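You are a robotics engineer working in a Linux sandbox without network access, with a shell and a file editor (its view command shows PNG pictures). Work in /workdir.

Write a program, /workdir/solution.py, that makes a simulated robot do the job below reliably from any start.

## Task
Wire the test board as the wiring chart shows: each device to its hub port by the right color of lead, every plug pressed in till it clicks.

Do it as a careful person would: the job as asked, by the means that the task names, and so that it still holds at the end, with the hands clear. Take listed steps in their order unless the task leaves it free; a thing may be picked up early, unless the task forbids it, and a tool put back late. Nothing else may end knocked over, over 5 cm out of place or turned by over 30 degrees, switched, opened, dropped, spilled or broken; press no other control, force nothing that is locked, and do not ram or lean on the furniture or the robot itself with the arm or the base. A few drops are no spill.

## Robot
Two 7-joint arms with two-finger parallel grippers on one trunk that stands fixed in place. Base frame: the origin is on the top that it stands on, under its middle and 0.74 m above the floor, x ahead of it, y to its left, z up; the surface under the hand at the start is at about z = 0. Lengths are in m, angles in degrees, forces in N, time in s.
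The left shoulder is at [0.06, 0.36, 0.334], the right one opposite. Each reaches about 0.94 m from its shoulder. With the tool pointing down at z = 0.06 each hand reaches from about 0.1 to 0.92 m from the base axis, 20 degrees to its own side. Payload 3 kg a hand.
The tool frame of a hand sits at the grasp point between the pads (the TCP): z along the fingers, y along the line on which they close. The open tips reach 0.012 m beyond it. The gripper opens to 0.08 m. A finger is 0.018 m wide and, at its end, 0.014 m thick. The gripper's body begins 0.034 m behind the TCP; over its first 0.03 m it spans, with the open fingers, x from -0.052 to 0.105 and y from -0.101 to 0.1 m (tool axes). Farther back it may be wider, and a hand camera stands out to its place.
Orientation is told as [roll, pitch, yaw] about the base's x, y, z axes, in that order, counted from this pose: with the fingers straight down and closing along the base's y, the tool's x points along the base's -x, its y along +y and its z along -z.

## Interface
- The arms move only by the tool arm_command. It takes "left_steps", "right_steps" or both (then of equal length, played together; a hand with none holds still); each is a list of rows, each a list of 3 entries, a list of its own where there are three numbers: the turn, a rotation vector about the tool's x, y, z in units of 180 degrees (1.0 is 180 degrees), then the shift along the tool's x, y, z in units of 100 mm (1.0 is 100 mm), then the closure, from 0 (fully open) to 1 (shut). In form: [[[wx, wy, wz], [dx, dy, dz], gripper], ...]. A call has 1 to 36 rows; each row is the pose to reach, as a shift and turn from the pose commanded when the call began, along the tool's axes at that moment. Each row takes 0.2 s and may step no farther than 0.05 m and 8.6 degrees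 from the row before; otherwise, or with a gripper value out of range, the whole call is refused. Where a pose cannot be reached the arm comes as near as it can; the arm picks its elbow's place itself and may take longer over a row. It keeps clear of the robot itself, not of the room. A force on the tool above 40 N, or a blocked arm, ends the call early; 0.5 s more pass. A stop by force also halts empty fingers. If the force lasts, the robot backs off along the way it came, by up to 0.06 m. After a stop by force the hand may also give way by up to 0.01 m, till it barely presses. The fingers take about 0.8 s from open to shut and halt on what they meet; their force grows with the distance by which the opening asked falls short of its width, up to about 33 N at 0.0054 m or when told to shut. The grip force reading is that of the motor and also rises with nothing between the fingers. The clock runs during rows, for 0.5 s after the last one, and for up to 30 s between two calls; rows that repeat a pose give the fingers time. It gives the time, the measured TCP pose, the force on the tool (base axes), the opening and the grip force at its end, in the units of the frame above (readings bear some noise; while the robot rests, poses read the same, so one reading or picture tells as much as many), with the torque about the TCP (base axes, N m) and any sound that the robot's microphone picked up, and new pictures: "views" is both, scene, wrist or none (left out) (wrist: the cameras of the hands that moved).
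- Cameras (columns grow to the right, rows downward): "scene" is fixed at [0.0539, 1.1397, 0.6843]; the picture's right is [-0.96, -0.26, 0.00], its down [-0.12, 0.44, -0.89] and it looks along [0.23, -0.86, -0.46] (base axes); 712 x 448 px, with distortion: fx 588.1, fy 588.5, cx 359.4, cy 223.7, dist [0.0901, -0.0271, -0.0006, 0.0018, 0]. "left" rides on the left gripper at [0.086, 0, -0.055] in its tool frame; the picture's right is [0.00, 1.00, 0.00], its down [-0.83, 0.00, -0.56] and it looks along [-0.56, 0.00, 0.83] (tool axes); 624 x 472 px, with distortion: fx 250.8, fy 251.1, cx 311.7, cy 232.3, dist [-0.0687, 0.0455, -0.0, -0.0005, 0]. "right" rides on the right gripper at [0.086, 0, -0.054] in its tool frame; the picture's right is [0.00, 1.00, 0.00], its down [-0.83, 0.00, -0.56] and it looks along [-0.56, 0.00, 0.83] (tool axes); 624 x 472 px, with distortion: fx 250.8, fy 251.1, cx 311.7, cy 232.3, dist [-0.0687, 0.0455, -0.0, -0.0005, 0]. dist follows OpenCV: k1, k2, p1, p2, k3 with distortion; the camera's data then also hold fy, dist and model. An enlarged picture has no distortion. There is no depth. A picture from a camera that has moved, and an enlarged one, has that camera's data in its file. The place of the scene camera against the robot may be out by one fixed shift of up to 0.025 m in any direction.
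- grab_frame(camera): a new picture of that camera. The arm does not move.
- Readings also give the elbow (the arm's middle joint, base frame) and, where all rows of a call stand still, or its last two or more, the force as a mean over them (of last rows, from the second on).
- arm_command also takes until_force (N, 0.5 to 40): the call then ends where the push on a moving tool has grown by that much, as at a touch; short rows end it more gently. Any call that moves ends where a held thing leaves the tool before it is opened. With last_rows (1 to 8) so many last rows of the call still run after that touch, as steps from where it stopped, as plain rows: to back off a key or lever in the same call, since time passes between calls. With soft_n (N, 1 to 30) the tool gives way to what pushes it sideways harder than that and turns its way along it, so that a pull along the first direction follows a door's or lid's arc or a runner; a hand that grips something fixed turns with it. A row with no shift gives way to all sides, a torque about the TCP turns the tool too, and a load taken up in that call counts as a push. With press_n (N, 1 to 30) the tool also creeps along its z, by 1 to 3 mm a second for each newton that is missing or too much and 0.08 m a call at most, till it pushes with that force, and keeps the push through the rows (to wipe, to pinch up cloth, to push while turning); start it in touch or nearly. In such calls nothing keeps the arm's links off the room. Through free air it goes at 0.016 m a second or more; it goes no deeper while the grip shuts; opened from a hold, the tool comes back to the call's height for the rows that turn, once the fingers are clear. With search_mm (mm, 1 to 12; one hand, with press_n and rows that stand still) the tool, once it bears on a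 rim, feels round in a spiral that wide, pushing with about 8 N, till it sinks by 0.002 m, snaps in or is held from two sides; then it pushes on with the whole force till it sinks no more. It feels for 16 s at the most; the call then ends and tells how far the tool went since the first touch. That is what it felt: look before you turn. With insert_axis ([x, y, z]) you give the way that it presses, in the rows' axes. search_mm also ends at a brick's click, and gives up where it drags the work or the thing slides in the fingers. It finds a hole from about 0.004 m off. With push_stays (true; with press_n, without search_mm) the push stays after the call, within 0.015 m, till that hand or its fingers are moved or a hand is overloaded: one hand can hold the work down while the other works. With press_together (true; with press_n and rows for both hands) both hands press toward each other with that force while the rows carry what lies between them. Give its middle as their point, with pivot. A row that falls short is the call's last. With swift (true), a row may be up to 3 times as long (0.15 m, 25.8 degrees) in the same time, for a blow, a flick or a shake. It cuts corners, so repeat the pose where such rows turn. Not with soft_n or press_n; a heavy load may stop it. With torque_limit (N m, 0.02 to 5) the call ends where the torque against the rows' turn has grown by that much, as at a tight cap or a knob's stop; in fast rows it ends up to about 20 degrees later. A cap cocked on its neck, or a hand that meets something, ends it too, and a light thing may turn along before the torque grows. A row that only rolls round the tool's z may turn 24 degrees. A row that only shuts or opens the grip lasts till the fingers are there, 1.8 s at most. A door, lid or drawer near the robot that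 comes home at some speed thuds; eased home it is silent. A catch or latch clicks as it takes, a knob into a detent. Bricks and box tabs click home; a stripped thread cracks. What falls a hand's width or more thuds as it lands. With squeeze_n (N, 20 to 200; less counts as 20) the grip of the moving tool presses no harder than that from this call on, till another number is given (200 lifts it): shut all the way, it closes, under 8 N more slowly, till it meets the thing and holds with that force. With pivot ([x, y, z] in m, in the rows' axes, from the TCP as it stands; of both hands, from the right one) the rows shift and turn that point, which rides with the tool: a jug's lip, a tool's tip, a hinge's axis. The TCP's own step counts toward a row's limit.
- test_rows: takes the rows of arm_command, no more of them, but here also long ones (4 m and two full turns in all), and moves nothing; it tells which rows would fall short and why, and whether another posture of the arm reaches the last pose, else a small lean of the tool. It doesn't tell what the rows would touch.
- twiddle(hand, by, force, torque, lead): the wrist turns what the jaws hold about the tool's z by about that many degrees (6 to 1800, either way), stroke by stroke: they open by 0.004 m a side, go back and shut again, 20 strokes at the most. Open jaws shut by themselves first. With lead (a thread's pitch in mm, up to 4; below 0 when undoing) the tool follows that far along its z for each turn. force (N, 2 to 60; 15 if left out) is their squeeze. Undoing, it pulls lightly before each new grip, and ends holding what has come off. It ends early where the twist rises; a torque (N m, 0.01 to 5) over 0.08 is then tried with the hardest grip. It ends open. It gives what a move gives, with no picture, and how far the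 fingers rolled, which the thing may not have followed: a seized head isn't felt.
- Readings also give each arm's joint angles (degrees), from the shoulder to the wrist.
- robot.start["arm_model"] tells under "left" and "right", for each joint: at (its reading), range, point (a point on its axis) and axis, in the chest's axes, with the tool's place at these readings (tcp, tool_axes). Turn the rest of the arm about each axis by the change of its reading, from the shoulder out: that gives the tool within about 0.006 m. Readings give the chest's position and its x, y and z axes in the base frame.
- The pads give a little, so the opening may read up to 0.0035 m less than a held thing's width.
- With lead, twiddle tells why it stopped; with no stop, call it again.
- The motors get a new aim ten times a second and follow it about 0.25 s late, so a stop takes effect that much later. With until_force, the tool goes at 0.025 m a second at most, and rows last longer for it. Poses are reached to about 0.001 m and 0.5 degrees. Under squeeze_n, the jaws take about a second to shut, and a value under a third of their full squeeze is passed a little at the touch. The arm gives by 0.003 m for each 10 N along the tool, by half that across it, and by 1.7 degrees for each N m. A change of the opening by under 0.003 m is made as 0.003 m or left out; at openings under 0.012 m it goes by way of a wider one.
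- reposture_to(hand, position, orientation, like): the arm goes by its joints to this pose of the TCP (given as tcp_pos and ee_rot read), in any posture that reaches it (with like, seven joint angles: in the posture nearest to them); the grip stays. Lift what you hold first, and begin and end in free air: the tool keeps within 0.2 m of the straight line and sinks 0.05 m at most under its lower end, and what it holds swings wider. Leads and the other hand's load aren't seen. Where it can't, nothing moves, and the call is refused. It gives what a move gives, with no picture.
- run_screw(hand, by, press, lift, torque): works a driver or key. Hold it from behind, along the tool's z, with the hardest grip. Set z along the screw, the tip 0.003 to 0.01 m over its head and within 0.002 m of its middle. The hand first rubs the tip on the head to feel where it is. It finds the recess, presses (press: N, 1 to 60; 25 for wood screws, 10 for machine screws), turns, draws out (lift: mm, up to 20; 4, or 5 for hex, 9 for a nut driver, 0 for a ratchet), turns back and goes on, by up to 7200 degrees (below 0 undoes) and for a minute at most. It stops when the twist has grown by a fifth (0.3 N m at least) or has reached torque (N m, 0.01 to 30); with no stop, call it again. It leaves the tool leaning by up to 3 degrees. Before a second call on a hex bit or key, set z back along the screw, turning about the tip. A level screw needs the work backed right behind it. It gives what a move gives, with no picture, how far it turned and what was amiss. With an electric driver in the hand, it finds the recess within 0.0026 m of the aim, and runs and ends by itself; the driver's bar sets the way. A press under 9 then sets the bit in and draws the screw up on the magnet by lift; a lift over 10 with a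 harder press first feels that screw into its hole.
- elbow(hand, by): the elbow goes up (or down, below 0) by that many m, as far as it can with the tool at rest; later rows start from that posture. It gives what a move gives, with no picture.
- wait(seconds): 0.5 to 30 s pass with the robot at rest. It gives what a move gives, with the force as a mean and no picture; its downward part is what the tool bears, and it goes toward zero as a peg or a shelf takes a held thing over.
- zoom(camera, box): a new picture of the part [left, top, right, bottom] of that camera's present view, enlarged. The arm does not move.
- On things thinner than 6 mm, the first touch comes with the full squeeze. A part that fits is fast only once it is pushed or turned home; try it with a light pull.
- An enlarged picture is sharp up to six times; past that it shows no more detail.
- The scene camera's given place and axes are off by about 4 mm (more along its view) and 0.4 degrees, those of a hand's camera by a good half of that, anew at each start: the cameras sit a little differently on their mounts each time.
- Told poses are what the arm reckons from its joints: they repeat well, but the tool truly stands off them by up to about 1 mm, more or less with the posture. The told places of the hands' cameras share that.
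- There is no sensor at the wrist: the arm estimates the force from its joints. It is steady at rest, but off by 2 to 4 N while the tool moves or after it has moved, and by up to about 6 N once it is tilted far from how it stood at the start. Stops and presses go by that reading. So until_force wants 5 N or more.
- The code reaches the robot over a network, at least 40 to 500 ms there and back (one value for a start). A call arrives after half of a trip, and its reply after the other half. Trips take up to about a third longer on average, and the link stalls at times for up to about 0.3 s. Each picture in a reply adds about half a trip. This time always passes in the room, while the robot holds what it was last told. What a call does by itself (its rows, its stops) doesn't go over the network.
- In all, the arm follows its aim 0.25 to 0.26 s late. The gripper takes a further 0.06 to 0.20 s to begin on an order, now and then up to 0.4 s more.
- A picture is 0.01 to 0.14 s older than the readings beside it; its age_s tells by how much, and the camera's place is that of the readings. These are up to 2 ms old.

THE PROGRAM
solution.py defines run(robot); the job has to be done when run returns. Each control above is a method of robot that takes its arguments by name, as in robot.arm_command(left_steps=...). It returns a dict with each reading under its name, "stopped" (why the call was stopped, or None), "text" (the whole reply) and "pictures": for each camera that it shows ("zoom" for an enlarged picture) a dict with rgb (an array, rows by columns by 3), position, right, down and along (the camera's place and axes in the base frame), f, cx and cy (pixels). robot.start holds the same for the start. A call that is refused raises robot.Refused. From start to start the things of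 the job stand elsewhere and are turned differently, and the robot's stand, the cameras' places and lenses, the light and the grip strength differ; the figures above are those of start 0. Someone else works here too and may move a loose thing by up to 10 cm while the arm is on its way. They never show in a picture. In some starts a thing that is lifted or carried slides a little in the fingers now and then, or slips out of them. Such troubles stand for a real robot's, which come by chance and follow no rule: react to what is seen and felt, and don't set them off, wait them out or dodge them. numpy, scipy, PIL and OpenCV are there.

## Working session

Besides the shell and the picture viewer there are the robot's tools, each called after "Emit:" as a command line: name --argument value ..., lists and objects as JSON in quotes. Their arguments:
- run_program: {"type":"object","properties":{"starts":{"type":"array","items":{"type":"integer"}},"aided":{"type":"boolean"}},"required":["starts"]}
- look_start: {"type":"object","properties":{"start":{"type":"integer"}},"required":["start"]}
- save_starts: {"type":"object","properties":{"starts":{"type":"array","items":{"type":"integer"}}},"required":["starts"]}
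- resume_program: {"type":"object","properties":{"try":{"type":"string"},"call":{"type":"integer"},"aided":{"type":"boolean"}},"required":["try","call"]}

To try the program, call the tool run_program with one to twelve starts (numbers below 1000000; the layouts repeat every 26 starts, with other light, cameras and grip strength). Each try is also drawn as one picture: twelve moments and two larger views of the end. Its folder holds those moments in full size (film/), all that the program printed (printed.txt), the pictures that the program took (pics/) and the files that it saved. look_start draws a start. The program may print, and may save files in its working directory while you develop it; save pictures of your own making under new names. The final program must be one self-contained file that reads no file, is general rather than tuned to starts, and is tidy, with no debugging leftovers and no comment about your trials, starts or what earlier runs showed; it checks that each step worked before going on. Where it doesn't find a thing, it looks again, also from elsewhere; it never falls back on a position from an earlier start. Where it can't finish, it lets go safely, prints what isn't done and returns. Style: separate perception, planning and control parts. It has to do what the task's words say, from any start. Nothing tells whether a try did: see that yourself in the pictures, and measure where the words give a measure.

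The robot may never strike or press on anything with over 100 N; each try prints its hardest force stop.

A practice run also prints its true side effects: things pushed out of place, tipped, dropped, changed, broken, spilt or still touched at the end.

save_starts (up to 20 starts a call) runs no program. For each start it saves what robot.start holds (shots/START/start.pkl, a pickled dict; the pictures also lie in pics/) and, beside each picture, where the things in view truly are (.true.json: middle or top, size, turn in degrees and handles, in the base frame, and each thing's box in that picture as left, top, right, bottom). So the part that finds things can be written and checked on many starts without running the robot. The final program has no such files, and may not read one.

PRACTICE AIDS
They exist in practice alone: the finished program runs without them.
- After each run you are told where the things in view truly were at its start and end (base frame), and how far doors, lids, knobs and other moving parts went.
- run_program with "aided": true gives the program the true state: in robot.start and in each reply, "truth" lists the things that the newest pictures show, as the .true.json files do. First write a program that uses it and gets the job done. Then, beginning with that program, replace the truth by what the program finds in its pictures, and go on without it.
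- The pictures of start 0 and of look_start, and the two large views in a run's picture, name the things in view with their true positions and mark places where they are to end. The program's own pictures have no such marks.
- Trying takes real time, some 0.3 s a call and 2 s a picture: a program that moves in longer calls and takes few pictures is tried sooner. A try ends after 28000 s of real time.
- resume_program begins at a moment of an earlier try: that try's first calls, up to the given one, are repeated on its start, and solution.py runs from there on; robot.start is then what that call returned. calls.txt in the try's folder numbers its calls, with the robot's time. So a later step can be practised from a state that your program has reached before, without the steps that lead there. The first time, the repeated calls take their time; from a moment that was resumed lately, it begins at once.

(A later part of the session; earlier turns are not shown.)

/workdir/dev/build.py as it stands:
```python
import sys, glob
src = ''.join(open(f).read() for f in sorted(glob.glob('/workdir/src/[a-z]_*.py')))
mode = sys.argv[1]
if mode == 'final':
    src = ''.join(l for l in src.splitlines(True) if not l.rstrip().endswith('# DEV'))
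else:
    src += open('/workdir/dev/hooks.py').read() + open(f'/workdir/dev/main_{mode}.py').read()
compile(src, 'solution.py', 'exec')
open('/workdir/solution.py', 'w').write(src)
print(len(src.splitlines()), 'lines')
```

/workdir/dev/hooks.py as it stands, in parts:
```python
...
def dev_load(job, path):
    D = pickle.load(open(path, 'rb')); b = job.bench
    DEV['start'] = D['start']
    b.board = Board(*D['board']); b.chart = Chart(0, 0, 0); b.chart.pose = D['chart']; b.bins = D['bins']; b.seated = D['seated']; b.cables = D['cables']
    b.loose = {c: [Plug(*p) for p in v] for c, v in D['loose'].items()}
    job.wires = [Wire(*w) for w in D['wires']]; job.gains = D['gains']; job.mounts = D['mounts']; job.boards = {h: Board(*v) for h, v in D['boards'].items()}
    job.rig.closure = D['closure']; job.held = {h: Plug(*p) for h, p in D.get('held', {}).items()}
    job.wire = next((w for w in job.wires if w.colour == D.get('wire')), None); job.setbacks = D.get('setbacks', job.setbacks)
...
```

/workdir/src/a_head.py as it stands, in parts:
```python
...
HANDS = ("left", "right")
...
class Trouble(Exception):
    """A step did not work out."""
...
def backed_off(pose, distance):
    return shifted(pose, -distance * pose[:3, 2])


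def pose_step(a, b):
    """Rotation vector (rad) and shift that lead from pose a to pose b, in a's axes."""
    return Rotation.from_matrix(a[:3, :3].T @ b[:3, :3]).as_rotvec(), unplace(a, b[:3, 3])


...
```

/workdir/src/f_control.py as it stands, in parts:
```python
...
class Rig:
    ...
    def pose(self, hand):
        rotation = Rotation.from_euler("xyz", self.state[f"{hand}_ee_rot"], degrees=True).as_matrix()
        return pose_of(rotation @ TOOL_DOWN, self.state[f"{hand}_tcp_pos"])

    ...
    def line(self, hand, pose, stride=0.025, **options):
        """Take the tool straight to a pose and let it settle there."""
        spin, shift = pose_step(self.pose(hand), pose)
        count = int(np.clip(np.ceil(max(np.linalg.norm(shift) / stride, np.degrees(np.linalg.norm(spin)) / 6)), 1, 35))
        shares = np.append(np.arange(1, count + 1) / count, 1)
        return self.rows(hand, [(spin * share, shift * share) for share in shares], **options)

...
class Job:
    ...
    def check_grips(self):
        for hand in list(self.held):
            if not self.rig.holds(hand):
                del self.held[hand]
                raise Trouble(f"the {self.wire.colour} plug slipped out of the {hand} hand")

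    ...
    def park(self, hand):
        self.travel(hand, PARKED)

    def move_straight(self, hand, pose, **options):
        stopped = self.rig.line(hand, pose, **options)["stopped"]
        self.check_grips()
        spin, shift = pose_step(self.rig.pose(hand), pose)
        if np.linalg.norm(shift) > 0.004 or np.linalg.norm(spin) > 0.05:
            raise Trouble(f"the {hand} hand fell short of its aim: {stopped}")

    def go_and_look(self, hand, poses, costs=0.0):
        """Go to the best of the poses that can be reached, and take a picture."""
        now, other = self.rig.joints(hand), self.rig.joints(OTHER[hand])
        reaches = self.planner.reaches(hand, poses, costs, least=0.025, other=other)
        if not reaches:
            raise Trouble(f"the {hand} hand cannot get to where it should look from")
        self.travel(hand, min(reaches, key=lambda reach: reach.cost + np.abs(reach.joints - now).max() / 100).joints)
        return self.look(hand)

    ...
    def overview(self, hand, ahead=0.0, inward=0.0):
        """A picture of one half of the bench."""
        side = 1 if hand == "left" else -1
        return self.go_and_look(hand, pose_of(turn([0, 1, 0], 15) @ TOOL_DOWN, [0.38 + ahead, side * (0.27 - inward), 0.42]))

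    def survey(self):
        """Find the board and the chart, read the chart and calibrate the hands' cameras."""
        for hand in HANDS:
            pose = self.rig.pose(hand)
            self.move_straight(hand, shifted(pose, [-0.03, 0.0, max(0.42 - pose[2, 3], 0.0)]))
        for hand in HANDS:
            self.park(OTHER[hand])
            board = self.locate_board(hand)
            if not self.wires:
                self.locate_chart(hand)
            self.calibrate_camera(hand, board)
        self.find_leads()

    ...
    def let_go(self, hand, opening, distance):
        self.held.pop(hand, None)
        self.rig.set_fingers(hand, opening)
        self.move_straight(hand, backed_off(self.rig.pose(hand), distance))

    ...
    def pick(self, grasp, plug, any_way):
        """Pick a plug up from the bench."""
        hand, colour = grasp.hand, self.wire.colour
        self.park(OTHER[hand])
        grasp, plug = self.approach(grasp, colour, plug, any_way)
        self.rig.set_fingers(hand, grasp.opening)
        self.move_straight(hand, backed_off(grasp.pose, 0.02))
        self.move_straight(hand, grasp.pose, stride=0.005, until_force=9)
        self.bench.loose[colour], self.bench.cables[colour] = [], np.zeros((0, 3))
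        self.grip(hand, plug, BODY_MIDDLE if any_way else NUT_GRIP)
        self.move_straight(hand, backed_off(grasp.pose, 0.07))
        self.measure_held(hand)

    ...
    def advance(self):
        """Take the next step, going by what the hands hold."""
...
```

```bash
cd /workdir && d=$(ls -d runs/* | tail -1) && cut -c1-170 $d/log.txt
```

```text
STEP call 0 t131 blue {'right': (array([ 0.7, -0.2, 36.6]), array([-0.01, -0.  ,  1.  ]))} {}
1 t133 arm l [0.2978, -0.0123, 0.5405] [56, -42, 0, 142, 10, 40, -14] F [-2.6, 2.1, 0.2] gap 0.0738   
2 t136 rep l [0.3413, 0.4192, 0.5622] [-14, -52, 0, 131, 2, 90, -32] F [-2.1, 0.4, -2.1] gap 0.0738   
3 t138 rep l [0.2731, 0.5879, 0.57] [-45, -40, -1, 120, -1, 100, -44] F [-2.4, 0.8, -1.8] gap 0.0738   
4 t140 rep r [0.3088, 0.1239, 0.4668] [55, -2, 5, 102, 8, 82, 18] F [-0.2, 1.6, 2.3] gap 0.0143   
5 t141 rep r [0.3053, 0.1611, 0.4627] [57, 3, 8, 96, 0, 82, 5] F [1.0, -0.3, 1.7] gap 0.0143   
6 t144 rep l [0.3362, 0.3652, 0.3094] [-24, -12, -2, 144, 31, 106, -126] F [-0.8, 3.1, -0.4] gap 0.0738   
7 t146 rep l [0.3652, 0.2637, 0.1899] [-13, 20, -1, 139, 48, 105, -164] F [-1.1, 2.7, -0.1] gap 0.0738   
8 t147 arm l [0.348, 0.2343, 0.1907] [-11, 17, 1, 144, 52, 102, -165] F [-1.2, 1.2, -2.2] gap 0.0738   
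    pic 0 left call 11
    hanging blue m0.88 tip [12.9  9.2  4.7] axis [1.    0.006 0.02 ] err [-2.1  0.6 -0.4] tilt 3/1.2
    pic 1 left call 13
    hanging blue m0.89 tip [12.2  5.6  3. ] axis [1.    0.02  0.014] err [-0.9 -1.   0.3] tilt 2/1.4
    pic 2 left call 15
    hanging blue m0.91 tip [13.1  6.1 10.3] axis [1.    0.019 0.02 ] err [-0.9 -0.5  0.4] tilt 3/1.6
16 t166 arm l [0.3283, 0.1876, 0.1883] [-8, 15, 5, 148, 58, 98, -165] F [-0.6, 2.6, -2.8] gap 0.0738   
17 t168 arm l [0.3284, 0.1877, 0.1882] [-8, 15, 5, 148, 58, 98, -165] F [-0.6, 2.6, -2.8] gap 0.0139   
    pic 3 left call 19
    held left blue m0.72 tip [11.4 -0.2  3.2] axis [1.    0.008 0.014] err [-0.4 -0.5 -0.7] tilt 2/0.9
20 t173 rep r [0.2737, 0.1063, 0.3941] [66, -8, 0, 118, 0, 70, 6] F [2.3, -0.5, 3.4] gap 0.0143   
21 t174 rep r [0.2608, 0.0823, 0.3085] [65, -9, 0, 132, 0, 57, 6] F [0.0, 1.0, 1.1] gap 0.0143   
22 t175 rep r [0.2604, 0.0822, 0.2222] [64, -1, 1, 138, 0, 44, 6] F [2.3, 1.6, 2.2] gap 0.0143   
23 t176 rep r [0.2608, 0.0823, 0.1197] [63, 12, 2, 140, -1, 29, 7] F [0.8, -0.2, 1.9] gap 0.0143   
24 t178 arm r [0.2605, 0.0821, 0.0928] [63, 16, 3, 140, -1, 26, 6] F [1.9, -0.7, 1.1] gap 0.0143   
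    pic 4 right call 26
    held right blue m0.95 tip [ 1.1  0.8 36. ] axis [ 0.018 -0.005  1.   ] err [-0.8 -0.1  0.4] tilt 1/1.9
27 t180 arm r [0.2604, 0.0812, 0.0753] [65, 18, 0, 141, 0, 20, 5] F [2.0, 0.1, 1.8] gap 0.0143   
28 t181 arm r [0.2615, 0.0816, 0.0701] [65, 19, 0, 140, 0, 20, 5] F [1.9, -0.2, 2.8] gap 0.0143 {'until_force': 6} stopped in row 4 (right hand): the force on the tool ch
    touch 0.0107
29 t186 arm r [0.2608, 0.08, 0.0635] [64, 20, 1, 140, 1, 19, 5] F [-0.9, -0.1, 3.9] gap 0.0143 {'press_n': 15, 'search_mm': 5} stopped in row 3 (right hand): it sank and 
    searched 0.0041 [-0.0003 -0.001   0.0041]
30 t187 arm r [0.2609, 0.0809, 0.059] [64, 21, 1, 140, 1, 18, 5] F [-3.1, -3.0, 18.4] gap 0.0143   heard: snap
    pressed -0.0004 [-3.1, -3.0, 18.4] snap
31 t189 arm r [0.2609, 0.081, 0.0595] [64, 21, 1, 140, 1, 18, 5] F [-0.7, -0.5, 5.0] gap 0.0242   
32 t190 arm r [0.2612, 0.0781, 0.1532] [63, 6, 2, 142, 1, 31, 5] F [2.8, 0.4, 0.2] gap 0.0242   
```

```bash
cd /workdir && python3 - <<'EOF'
s=open('/workdir/src/f_control.py').read()
i=s.index('    def move_straight('); j=s.index('    def go_and_look(')
s=s[:i]+'''    def move_straight(self, hand, pose, tolerance=0.003, **options):
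        for _ in range(2):
            stopped = self.rig.line(hand, pose, **options)["stopped"]
            self.check_grips()
            spin, shift = pose_step(self.rig.pose(hand), pose)
            if max(np.linalg.norm(shift), 0.08 * np.linalg.norm(spin)) < tolerance:
                return
            if stopped:
                break
        raise Trouble(f"the {hand} hand fell short of its aim: {stopped}")

'''+s[j:]
s=s.replace("self.move_straight(hand, backed_off(self.rig.pose(hand), distance))","self.move_straight(hand, backed_off(self.rig.pose(hand), distance), 0.02)")
s=s.replace("self.move_straight(hand, backed_off(grasp.pose, 0.07))","self.move_straight(hand, backed_off(grasp.pose, 0.07), 0.02)")
s=s.replace("max(0.42 - pose[2, 3], 0.0)]))","max(0.42 - pose[2, 3], 0.0)]), 0.02)")
open('/workdir/src/f_control.py','w').write(s)
EOF
cat > dev/main_x.py <<'EOF'
def dev_main(job):
    dev_load(job, '/workdir/runs/024_start8/bench.pkl')
    for k in range(2):
        job.advance()
    job.park('left'); job.park('right')
    for h in HANDS: job.overview(h, -0.05, 0.25); job.park(h)
    raise Trouble('end')
EOF
python3 dev/build.py x; tail -1 runs/024_start8/calls.txt
```

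```text
1779 lines
111 190.4 s arm_command
```

Emit:
resume_program --try "024_start8" --call 111 --aided true

```text
start 8: the program ran to its end; ended at 276 s after 47 calls; force stops 0; side effects: none; picture: runs/025_start8/film.png
truly, at the start (base frame, m): red lead middle [0.362, 0.384, 0.004]; red plug middle [0.347, 0.285, 0.008], turned -175.0 degrees; red plug middle [0.397, 0.29, 0.008], turned 6.0 degrees; yellow lead middle [0.322, -0.376, 0.004]; yellow plug middle [0.262, -0.296, 0.008], turned 22.0 degrees; yellow plug middle [0.309, -0.277, 0.008], turned -158.0 degrees; blue lead middle [0.446, -0.399, 0.004]; blue plug middle [0.413, -0.304, 0.008], turned -176.0 degrees; blue plug middle [0.463, -0.3, 0.008], turned 5.0 degrees; green lead middle [0.264, 0.354, 0.004]; green plug middle [0.253, 0.255, 0.008], turned -172.0 degrees; green plug middle [0.303, 0.262, 0.008], turned 8.0 degrees; purple lead middle [0.432, 0.373, 0.004]; purple plug middle [0.451, 0.274, 0.008], turned 26.0 degrees; purple plug middle [0.496, 0.296, 0.008], turned -154.0 degrees; wiring chart middle [0.557, -0.017, 0.133], turned -92.0 degrees
truly, at the end (base frame, m): red lead middle [0.362, 0.384, 0.004]; red plug middle [0.347, 0.285, 0.008], turned -175.0 degrees; red plug middle [0.397, 0.29, 0.008], turned 6.0 degrees; yellow lead middle [0.322, -0.376, 0.004]; yellow plug middle [0.262, -0.296, 0.008], turned 22.0 degrees; yellow plug middle [0.309, -0.277, 0.008], turned -158.0 degrees; blue lead middle [0.289, 0.035, 0.077]; blue plug middle [0.332, 0.0, 0.05], turned -60.0 degrees; blue plug middle [0.26, 0.08, 0.05], turned -123.0 degrees; green lead middle [0.264, 0.354, 0.004]; green plug middle [0.253, 0.255, 0.008], turned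 -172.0 degrees; green plug middle [0.303, 0.262, 0.008], turned 8.0 degrees; purple lead middle [0.432, 0.373, 0.004]; purple plug middle [0.451, 0.274, 0.008], turned 26.0 degrees; purple plug middle [0.496, 0.296, 0.008], turned -154.0 degrees
Not done: end
calls 47 pics 7 cpu 12 seated 2
```

```bash
cd /workdir && d=$(ls -d runs/* | tail -1) && cut -c1-150 $d/log.txt
```

```text
STEP call 0 t190 blue {'left': (array([11.4, -0.2,  3.2]), array([1.  , 0.01, 0.01]))} {0: 'blue'}
1 t192 arm r [0.261, 0.078, 0.1533] [63, 6, 2, 142, 1, 31, 5] F [2.9, 0.5, 0.4] gap 0.0363   
2 t194 rep r [0.347, -0.255, 0.3622] [19, -47, 1, 155, 1, 71, -10] F [1.0, 2.0, 1.0] gap 0.0363   
3 t197 rep r [0.2798, -0.5672, 0.5567] [-42, -42, 0, 124, 0, 99, -43] F [-0.9, 1.2, 0.7] gap 0.0363   
4 t198 rep r [0.273, -0.5882, 0.5698] [-44, -40, -2, 120, -1, 100, -44] F [1.4, 1.5, 3.9] gap 0.0363   
5 t201 rep l [0.3633, 0.088, 0.2487] [21, -6, 3, 143, 47, 73, -86] F [-2.4, 0.6, -0.9] gap 0.0139   
6 t202 rep l [0.3652, 0.0805, 0.2521] [22, -7, 4, 143, 47, 71, -81] F [-1.9, 2.4, -2.1] gap 0.0139   
7 t204 rep r [0.337, -0.2753, 0.4217] [-9, -49, -1, 152, 39, 89, 28] F [0.3, 0.5, 1.9] gap 0.0363   
8 t206 rep r [0.3931, 0.0008, 0.2904] [28, -5, 1, 142, 78, 66, 88] F [-0.8, 1.3, 2.7] gap 0.0363   
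    pic 0 right call 10
    pic 1 left call 12
    held left blue m0.70 tip [13.6 -0.9  1.9] axis [0.999 0.009 0.034] err [-1.1  2.3  0.6] tilt 63/63.4
13 t214 arm r [0.3845, 0.0235, 0.2815] [30, -3, 4, 141, 79, 62, 89] F [1.5, 0.2, 2.3] gap 0.0363   
14 t217 arm r [0.3713, 0.0607, 0.2627] [32, 1, 7, 139, 85, 58, 87] F [1.7, -3.0, 2.7] gap 0.0363 {'until_force': 10}  
15 t218 arm r [0.3717, 0.0597, 0.2622] [32, 1, 6, 139, 85, 59, 86] F [2.7, -2.2, 2.0] gap 0.0139   
16 t220 arm l [0.3651, 0.081, 0.2524] [22, -7, 4, 142, 47, 71, -80] F [-0.6, 0.9, -0.4] gap 0.0357   
17 t221 arm l [0.4059, 0.1223, 0.3082] [18, -8, 0, 135, 40, 81, -79] F [0.3, 1.6, -1.4] gap 0.0357   
    pic 2 left call 19
    pic 3 right call 21
    held right blue m0.77 tip [ 0.3 -0.8 37.5] axis [-0.023  0.     1.   ] err [0.1 1.7 0.5] tilt 63/62.8
STEP call 21 t224 blue {'right': (array([ 0.3, -0.8, 37.5]), array([-0.02,  0.  ,  1.  ]))} {0: 'blue'}
22 t231 rep l [0.3216, 0.4131, 0.4722] [-23, -47, -1, 138, 15, 99, -56] F [-1.9, 1.7, -1.7] gap 0.0357   
23 t232 rep l [0.2724, 0.5885, 0.5703] [-45, -40, -2, 120, -1, 100, -44] F [-0.7, 0.4, -0.4] gap 0.0357   
24 t236 rep r [0.3463, 0.0261, 0.1785] [46, 5, 3, 138, 30, 44, -6] F [1.5, 1.2, 1.5] gap 0.0139   
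25 t239 rep r [0.3296, 0.0019, 0.1207] [50, 7, 3, 147, -4, 26, -78] F [3.3, 1.0, 2.7] gap 0.0139   
26 t240 arm r [0.3299, 0.0011, 0.0937] [50, 12, 3, 146, -5, 22, -78] F [1.4, 1.0, 3.7] gap 0.0139   
    pic 4 right call 28
    held right blue m0.86 tip [ 1.2 -0.  36.8] axis [0.022 0.002 1.   ] err [ 0.4 -0.4  0.4] tilt 1/2.5
29 t242 arm r [0.3322, 0.0013, 0.0753] [47, 15, 5, 146, -1, 19, -82] F [1.7, -0.5, 2.3] gap 0.0139   
30 t244 arm r [0.3321, 0.0008, 0.0665] [47, 16, 5, 146, -1, 17, -82] F [1.9, 0.0, 1.1] gap 0.0139 {'until_force': 6} stopped in row 5 (right hand): th
    touch 0.0063
31 t246 arm r [0.332, 0.0008, 0.0594] [48, 18, 5, 146, -2, 16, -81] F [0.3, -2.6, 14.1] gap 0.0139   heard: snap
    pressed -0.0008 [0.3, -2.6, 14.1] snap
32 t248 arm r [0.3321, 0.0008, 0.0598] [47, 18, 5, 146, -2, 16, -81] F [0.8, 1.3, 3.4] gap 0.0239   
33 t249 arm r [0.3325, -0.0003, 0.155] [45, 2, 7, 147, 2, 31, -84] F [0.7, -0.1, 2.8] gap 0.0239   
34 t252 rep r [0.3735, -0.3498, 0.402] [0, -46, 2, 148, 1, 77, -53] F [-0.5, 0.7, 1.5] gap 0.0239   
35 t254 rep r [0.2724, -0.5886, 0.57] [-45, -40, -1, 120, -1, 100, -44] F [3.7, 0.8, 0.3] gap 0.0239   
36 t256 rep l [0.3046, 0.2682, 0.4855] [16, -50, -1, 138, 6, 97, 16] F [-1.9, 1.4, -2.7] gap 0.0357   
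37 t259 rep l [0.3298, 0.0208, 0.4208] [45, -16, 2, 122, 11, 85, 44] F [-3.0, 0.1, -1.6] gap 0.0357   
    pic 5 left call 39
40 t263 rep l [0.2996, 0.3217, 0.4999] [3, -53, 1, 137, 6, 100, 4] F [0.6, 0.9, -1.8] gap 0.0357   
41 t265 rep l [0.2729, 0.5878, 0.5703] [-44, -40, -2, 120, -1, 100, -44] F [-0.9, 2.4, -1.6] gap 0.0357   
42 t267 rep r [0.3052, -0.2685, 0.4853] [15, -50, 0, 138, 6, 97, 16] F [-2.0, 0.6, 2.0] gap 0.0239   
43 t270 rep r [0.3298, -0.0205, 0.4199] [44, -16, 2, 122, 11, 85, 44] F [0.2, 1.2, 2.6] gap 0.0239   
    pic 6 right call 45
46 t273 rep r [0.2992, -0.3227, 0.5002] [3, -53, 1, 137, 6, 101, 4] F [2.8, 1.5, 1.6] gap 0.0239   
47 t276 rep r [0.2727, -0.5879, 0.57] [-45, -40, -1, 120, -1, 100, -44] F [0.2, 0.3, 2.4] gap 0.0239   
```

```bash
cd /workdir; ls; wc -l src/*.py dev/*.py; ls runs | tail -20
```

```text
dev
pics
runs
shots
solution.py
src
start0
view
   104 src/a_head.py
   106 src/b_things.py
   459 src/c_perception.py
   186 src/d_planning.py
   339 src/e_planner.py
   519 src/f_control.py
    53 dev/base.py
    10 dev/build.py
    23 dev/e1.py
    31 dev/e2.py
    30 dev/e3.py
    28 dev/e4.py
    13 dev/e5.py
    16 dev/e6.py
    16 dev/geo.py
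    59 dev/hooks.py
    53 dev/kin0.py
    18 dev/lay.py
     2 dev/main_full.py
     5 dev/main_survey.py
     7 dev/main_x.py
    19 dev/mont.py
  2096 total
012_start3
012_start4
012_start5
012_start6
012_start7
012_start8
012_start9
013_start8
014_start8
015_start8
016_start8
017_start8
018_start8
019_start8
020_start8
021_start8
022_start8
023_start8
024_start8
025_start8
```

```bash
cd /workdir; cat src/a_head.py src/b_things.py
```

```text
"""Wire the test board as its wiring chart shows.

The plugs lie flat and the sockets face up.  So one hand picks a plug up by its nut, the
other takes it over from behind, stands it upright and presses it in till it snaps.
Lengths are in m, angles in degrees, all in the base frame unless said otherwise.
"""
from copy import copy
from dataclasses import dataclass
from itertools import product

import cv2
import numpy as np
from scipy.optimize import least_squares, linear_sum_assignment
from scipy.spatial.transform import Rotation

HANDS = ("left", "right")
OTHER = {"left": "right", "right": "left"}
SIDEWAYS, UP = np.array([1.0, 0.0, 0.0]), np.array([0.0, 0.0, 1.0])
TOOL_DOWN = np.diag([-1.0, 1.0, -1.0])


class Trouble(Exception):
    """A step did not work out."""


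def unit(v):
    v = np.asarray(v, float)
    return v / np.maximum(np.linalg.norm(v, axis=-1, keepdims=True), 1e-12)


def flat(v):
    return np.asarray(v, float) * [1, 1, 0]


def heading(degrees):
    return np.array([np.cos(np.radians(degrees)), np.sin(np.radians(degrees)), 0.0])


def angle_between(a, b):
    return np.degrees(np.arccos(np.clip(np.sum(unit(a) * unit(b), axis=-1), -1, 1)))


def turn(axis, degrees):
    return Rotation.from_rotvec(unit(axis) * np.radians(degrees)).as_matrix()


def roll_pitch_yaw(rotation):
    """Turns about x, y and z that make up a rotation; sound also at a pitch of 90 degrees."""
    yaw = np.degrees(np.arctan2(rotation[1, 0], rotation[0, 0]))
    rest = turn(UP, -yaw) @ rotation
    roll, pitch = np.degrees([np.arctan2(-rest[1, 2], rest[1, 1]), np.arctan2(-rest[2, 0], rest[0, 0])])
    return [float(roll), float(pitch), float(yaw)]


def pose_of(rotation, position):
    pose = np.eye(4)
    pose[:3, :3], pose[:3, 3] = rotation, position
    return pose


def axes_from(z, x):
    """The rotation with this z axis whose x axis is as near to x as it can be."""
    z = unit(z)
    x = unit(np.asarray(x, float) - np.dot(x, z) * z)
    return np.column_stack([x, np.cross(z, x), z])


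def place(pose, points):
    return np.asarray(points, float) @ pose[:3, :3].T + pose[:3, 3]


def unplace(pose, points):
    return (np.asarray(points, float) - pose[:3, 3]) @ pose[:3, :3]


def shifted(pose, shift):
    return pose_of(pose[:3, :3], pose[:3, 3] + shift)


def backed_off(pose, distance):
    return shifted(pose, -distance * pose[:3, 2])


def pose_step(a, b):
    """Rotation vector (rad) and shift that lead from pose a to pose b, in a's axes."""
    return Rotation.from_matrix(a[:3, :3].T @ b[:3, :3]).as_rotvec(), unplace(a, b[:3, 3])


def pose_between(a, b, share):
    spin, shift = pose_step(a, b)
    return a @ pose_of(Rotation.from_rotvec(spin * share).as_matrix(), shift * share)


def box_grid(low, high, spacing):
    """Points that fill a box, its faces included."""
    ticks = [np.linspace(a, b, int(np.ceil((b - a) / spacing - 1e-6)) + 1) for a, b in zip(low, high)]
    return np.stack(np.meshgrid(*ticks, indexing="ij"), -1).reshape(-1, 3)


def balls(centres, radius):
    centres = np.reshape(centres, (-1, 3))
    return np.column_stack([centres, np.broadcast_to(radius, len(centres))])


# ======================================================================================
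# The things of the job
# ======================================================================================

LEAD_HUES = {"red": 2, "yellow": 49, "green": 136, "blue": 221, "purple": 268}
HUB_HUE, SENSOR_HUE = 30, 180
CABLE_RADIUS = 0.002
CABLE_LENGTH = 0.29

# A plug from its tip backward: (from, to, radius there, radius here, coloured).
PLUG_PARTS = (
    (0.0020, 0.0105, 0.0043, 0.0043, False),
    (0.0105, 0.0200, 0.0070, 0.0070, False),
    (0.0200, 0.0395, 0.0070, 0.0070, True),
    (0.0395, 0.0430, 0.0070, 0.0043, True),
    (0.0430, 0.0530, 0.0043, 0.0027, True),
    (0.0530, 0.0620, CABLE_RADIUS, CABLE_RADIUS, True),
)
PIN_LENGTH, BODY_MIDDLE, PLUG_LENGTH, PLUG_RADIUS = 0.0105, 0.031, 0.053, 0.0075


@dataclass
class Plug:
    tip: np.ndarray
    axis: np.ndarray  # from the cable toward the tip
    match: float = 0.0  # how well the pictures agree with this pose, 0 to 1

    def at(self, behind_tip):
        return self.tip - np.multiply.outer(behind_tip, self.axis)

    @property
    def middle(self):
        return self.at(BODY_MIDDLE)

    def placed(self, pose):
        return Plug(place(pose, self.tip), pose[:3, :3] @ self.axis, self.match)

    def seen_from(self, pose):
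        return self.placed(np.linalg.inv(pose))

    def outline(self):
        corners = box_grid([-0.008, -0.008, -PLUG_LENGTH], [0.008, 0.008, 0.0], 1)
        return place(pose_of(axes_from(self.axis, np.roll(self.axis, 1) * [1, -1, 1] + 0.1), self.tip), corners)

    def balls(self):
        return balls(self.at(np.array([0.005, 0.016, 0.026, 0.036, 0.048])), [0.005, 0.008, 0.008, 0.008, 0.005])


class Board:
    """Its frame lies on the hub's face amid the ports: x toward the devices, y toward port 1."""

    FACE_HEIGHT = 0.034
    HUB_SIZE = (0.046, 0.206)
    PORTS = np.array([[0.0, 0.032 * (2.5 - i), 0.0] for i in range(6)])
    SOCKETS = np.array([[0.072, 0.08 * (2 - i), 0.0] for i in range(5)])
    RING_RADII = (0.0095, 0.0065)
    PLATE = ((-0.041, -0.206, -0.034), (0.15, 0.206, -0.028))
    HUB = ((-0.032, -0.103, -0.028), (0.015, 0.103, 0.0))
    DEVICES = tuple(((0.041, y - 0.028, -0.028), (0.142, y + 0.028, 0.0)) for y in SOCKETS[:, 1])
    KNOBS = tuple(((0.118 - r, y - r, 0.0), (0.118 + r, y + r, h)) for y, r, h in
                  zip(SOCKETS[:, 1], (0.019, 0.018, 0.011, 0.014, 0.018), (0.022, 0.038, 0.022, 0.030, 0.014)))

    def __init__(self, origin, yaw):
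        self.yaw = yaw
        self.pose = pose_of(turn(UP, yaw), origin)
        self.holes = place(self.pose, np.vstack([self.PORTS, self.SOCKETS]))
        self.middle = place(self.pose, [0.04, 0.0, 0.0])

    def port_hole(self, port):
        return port

    def device_hole(self, device):
        return len(self.PORTS) + device

    def outlines(self, boxes):
        return [place(self.pose, list(product(*zip(low, high)))) for low, high in boxes]


class Chart:
    """Its frame lies on the table under its middle: x away from the reader, y to the left."""

    HALF_WIDTH, HALF_DEPTH, HEIGHT, LEAN = 0.21, 0.098, 0.265, 0.58
    BAR = ((-0.1425, 0.084), (0.1425, 0.122))
    PORT_DOTS = tuple((0.046 * (2.5 - i), 0.1127) for i in range(6))
    DEVICE_DOTS = tuple((0.0757 * (2 - i), 0.1973) for i in range(5))

    def __init__(self, x, y, yaw):
        self.pose = pose_of(turn(UP, yaw), [x, y, 0.0])

    def on_face(self, points):
        y, z = np.reshape(points, (-1, 2)).T
        return place(self.pose, np.column_stack([self.LEAN * z - 0.0985, y, z]))

    def outline(self):
        foot = place(self.pose, [[self.HALF_DEPTH, side * self.HALF_WIDTH, 0.0] for side in (-1, 1)])
        face = self.on_face(list(product((-self.HALF_WIDTH, self.HALF_WIDTH), (0.0, self.HEIGHT))))
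        return np.vstack([face, foot])


@dataclass
class Wire:
    colour: str
    device: int
    port: int
```

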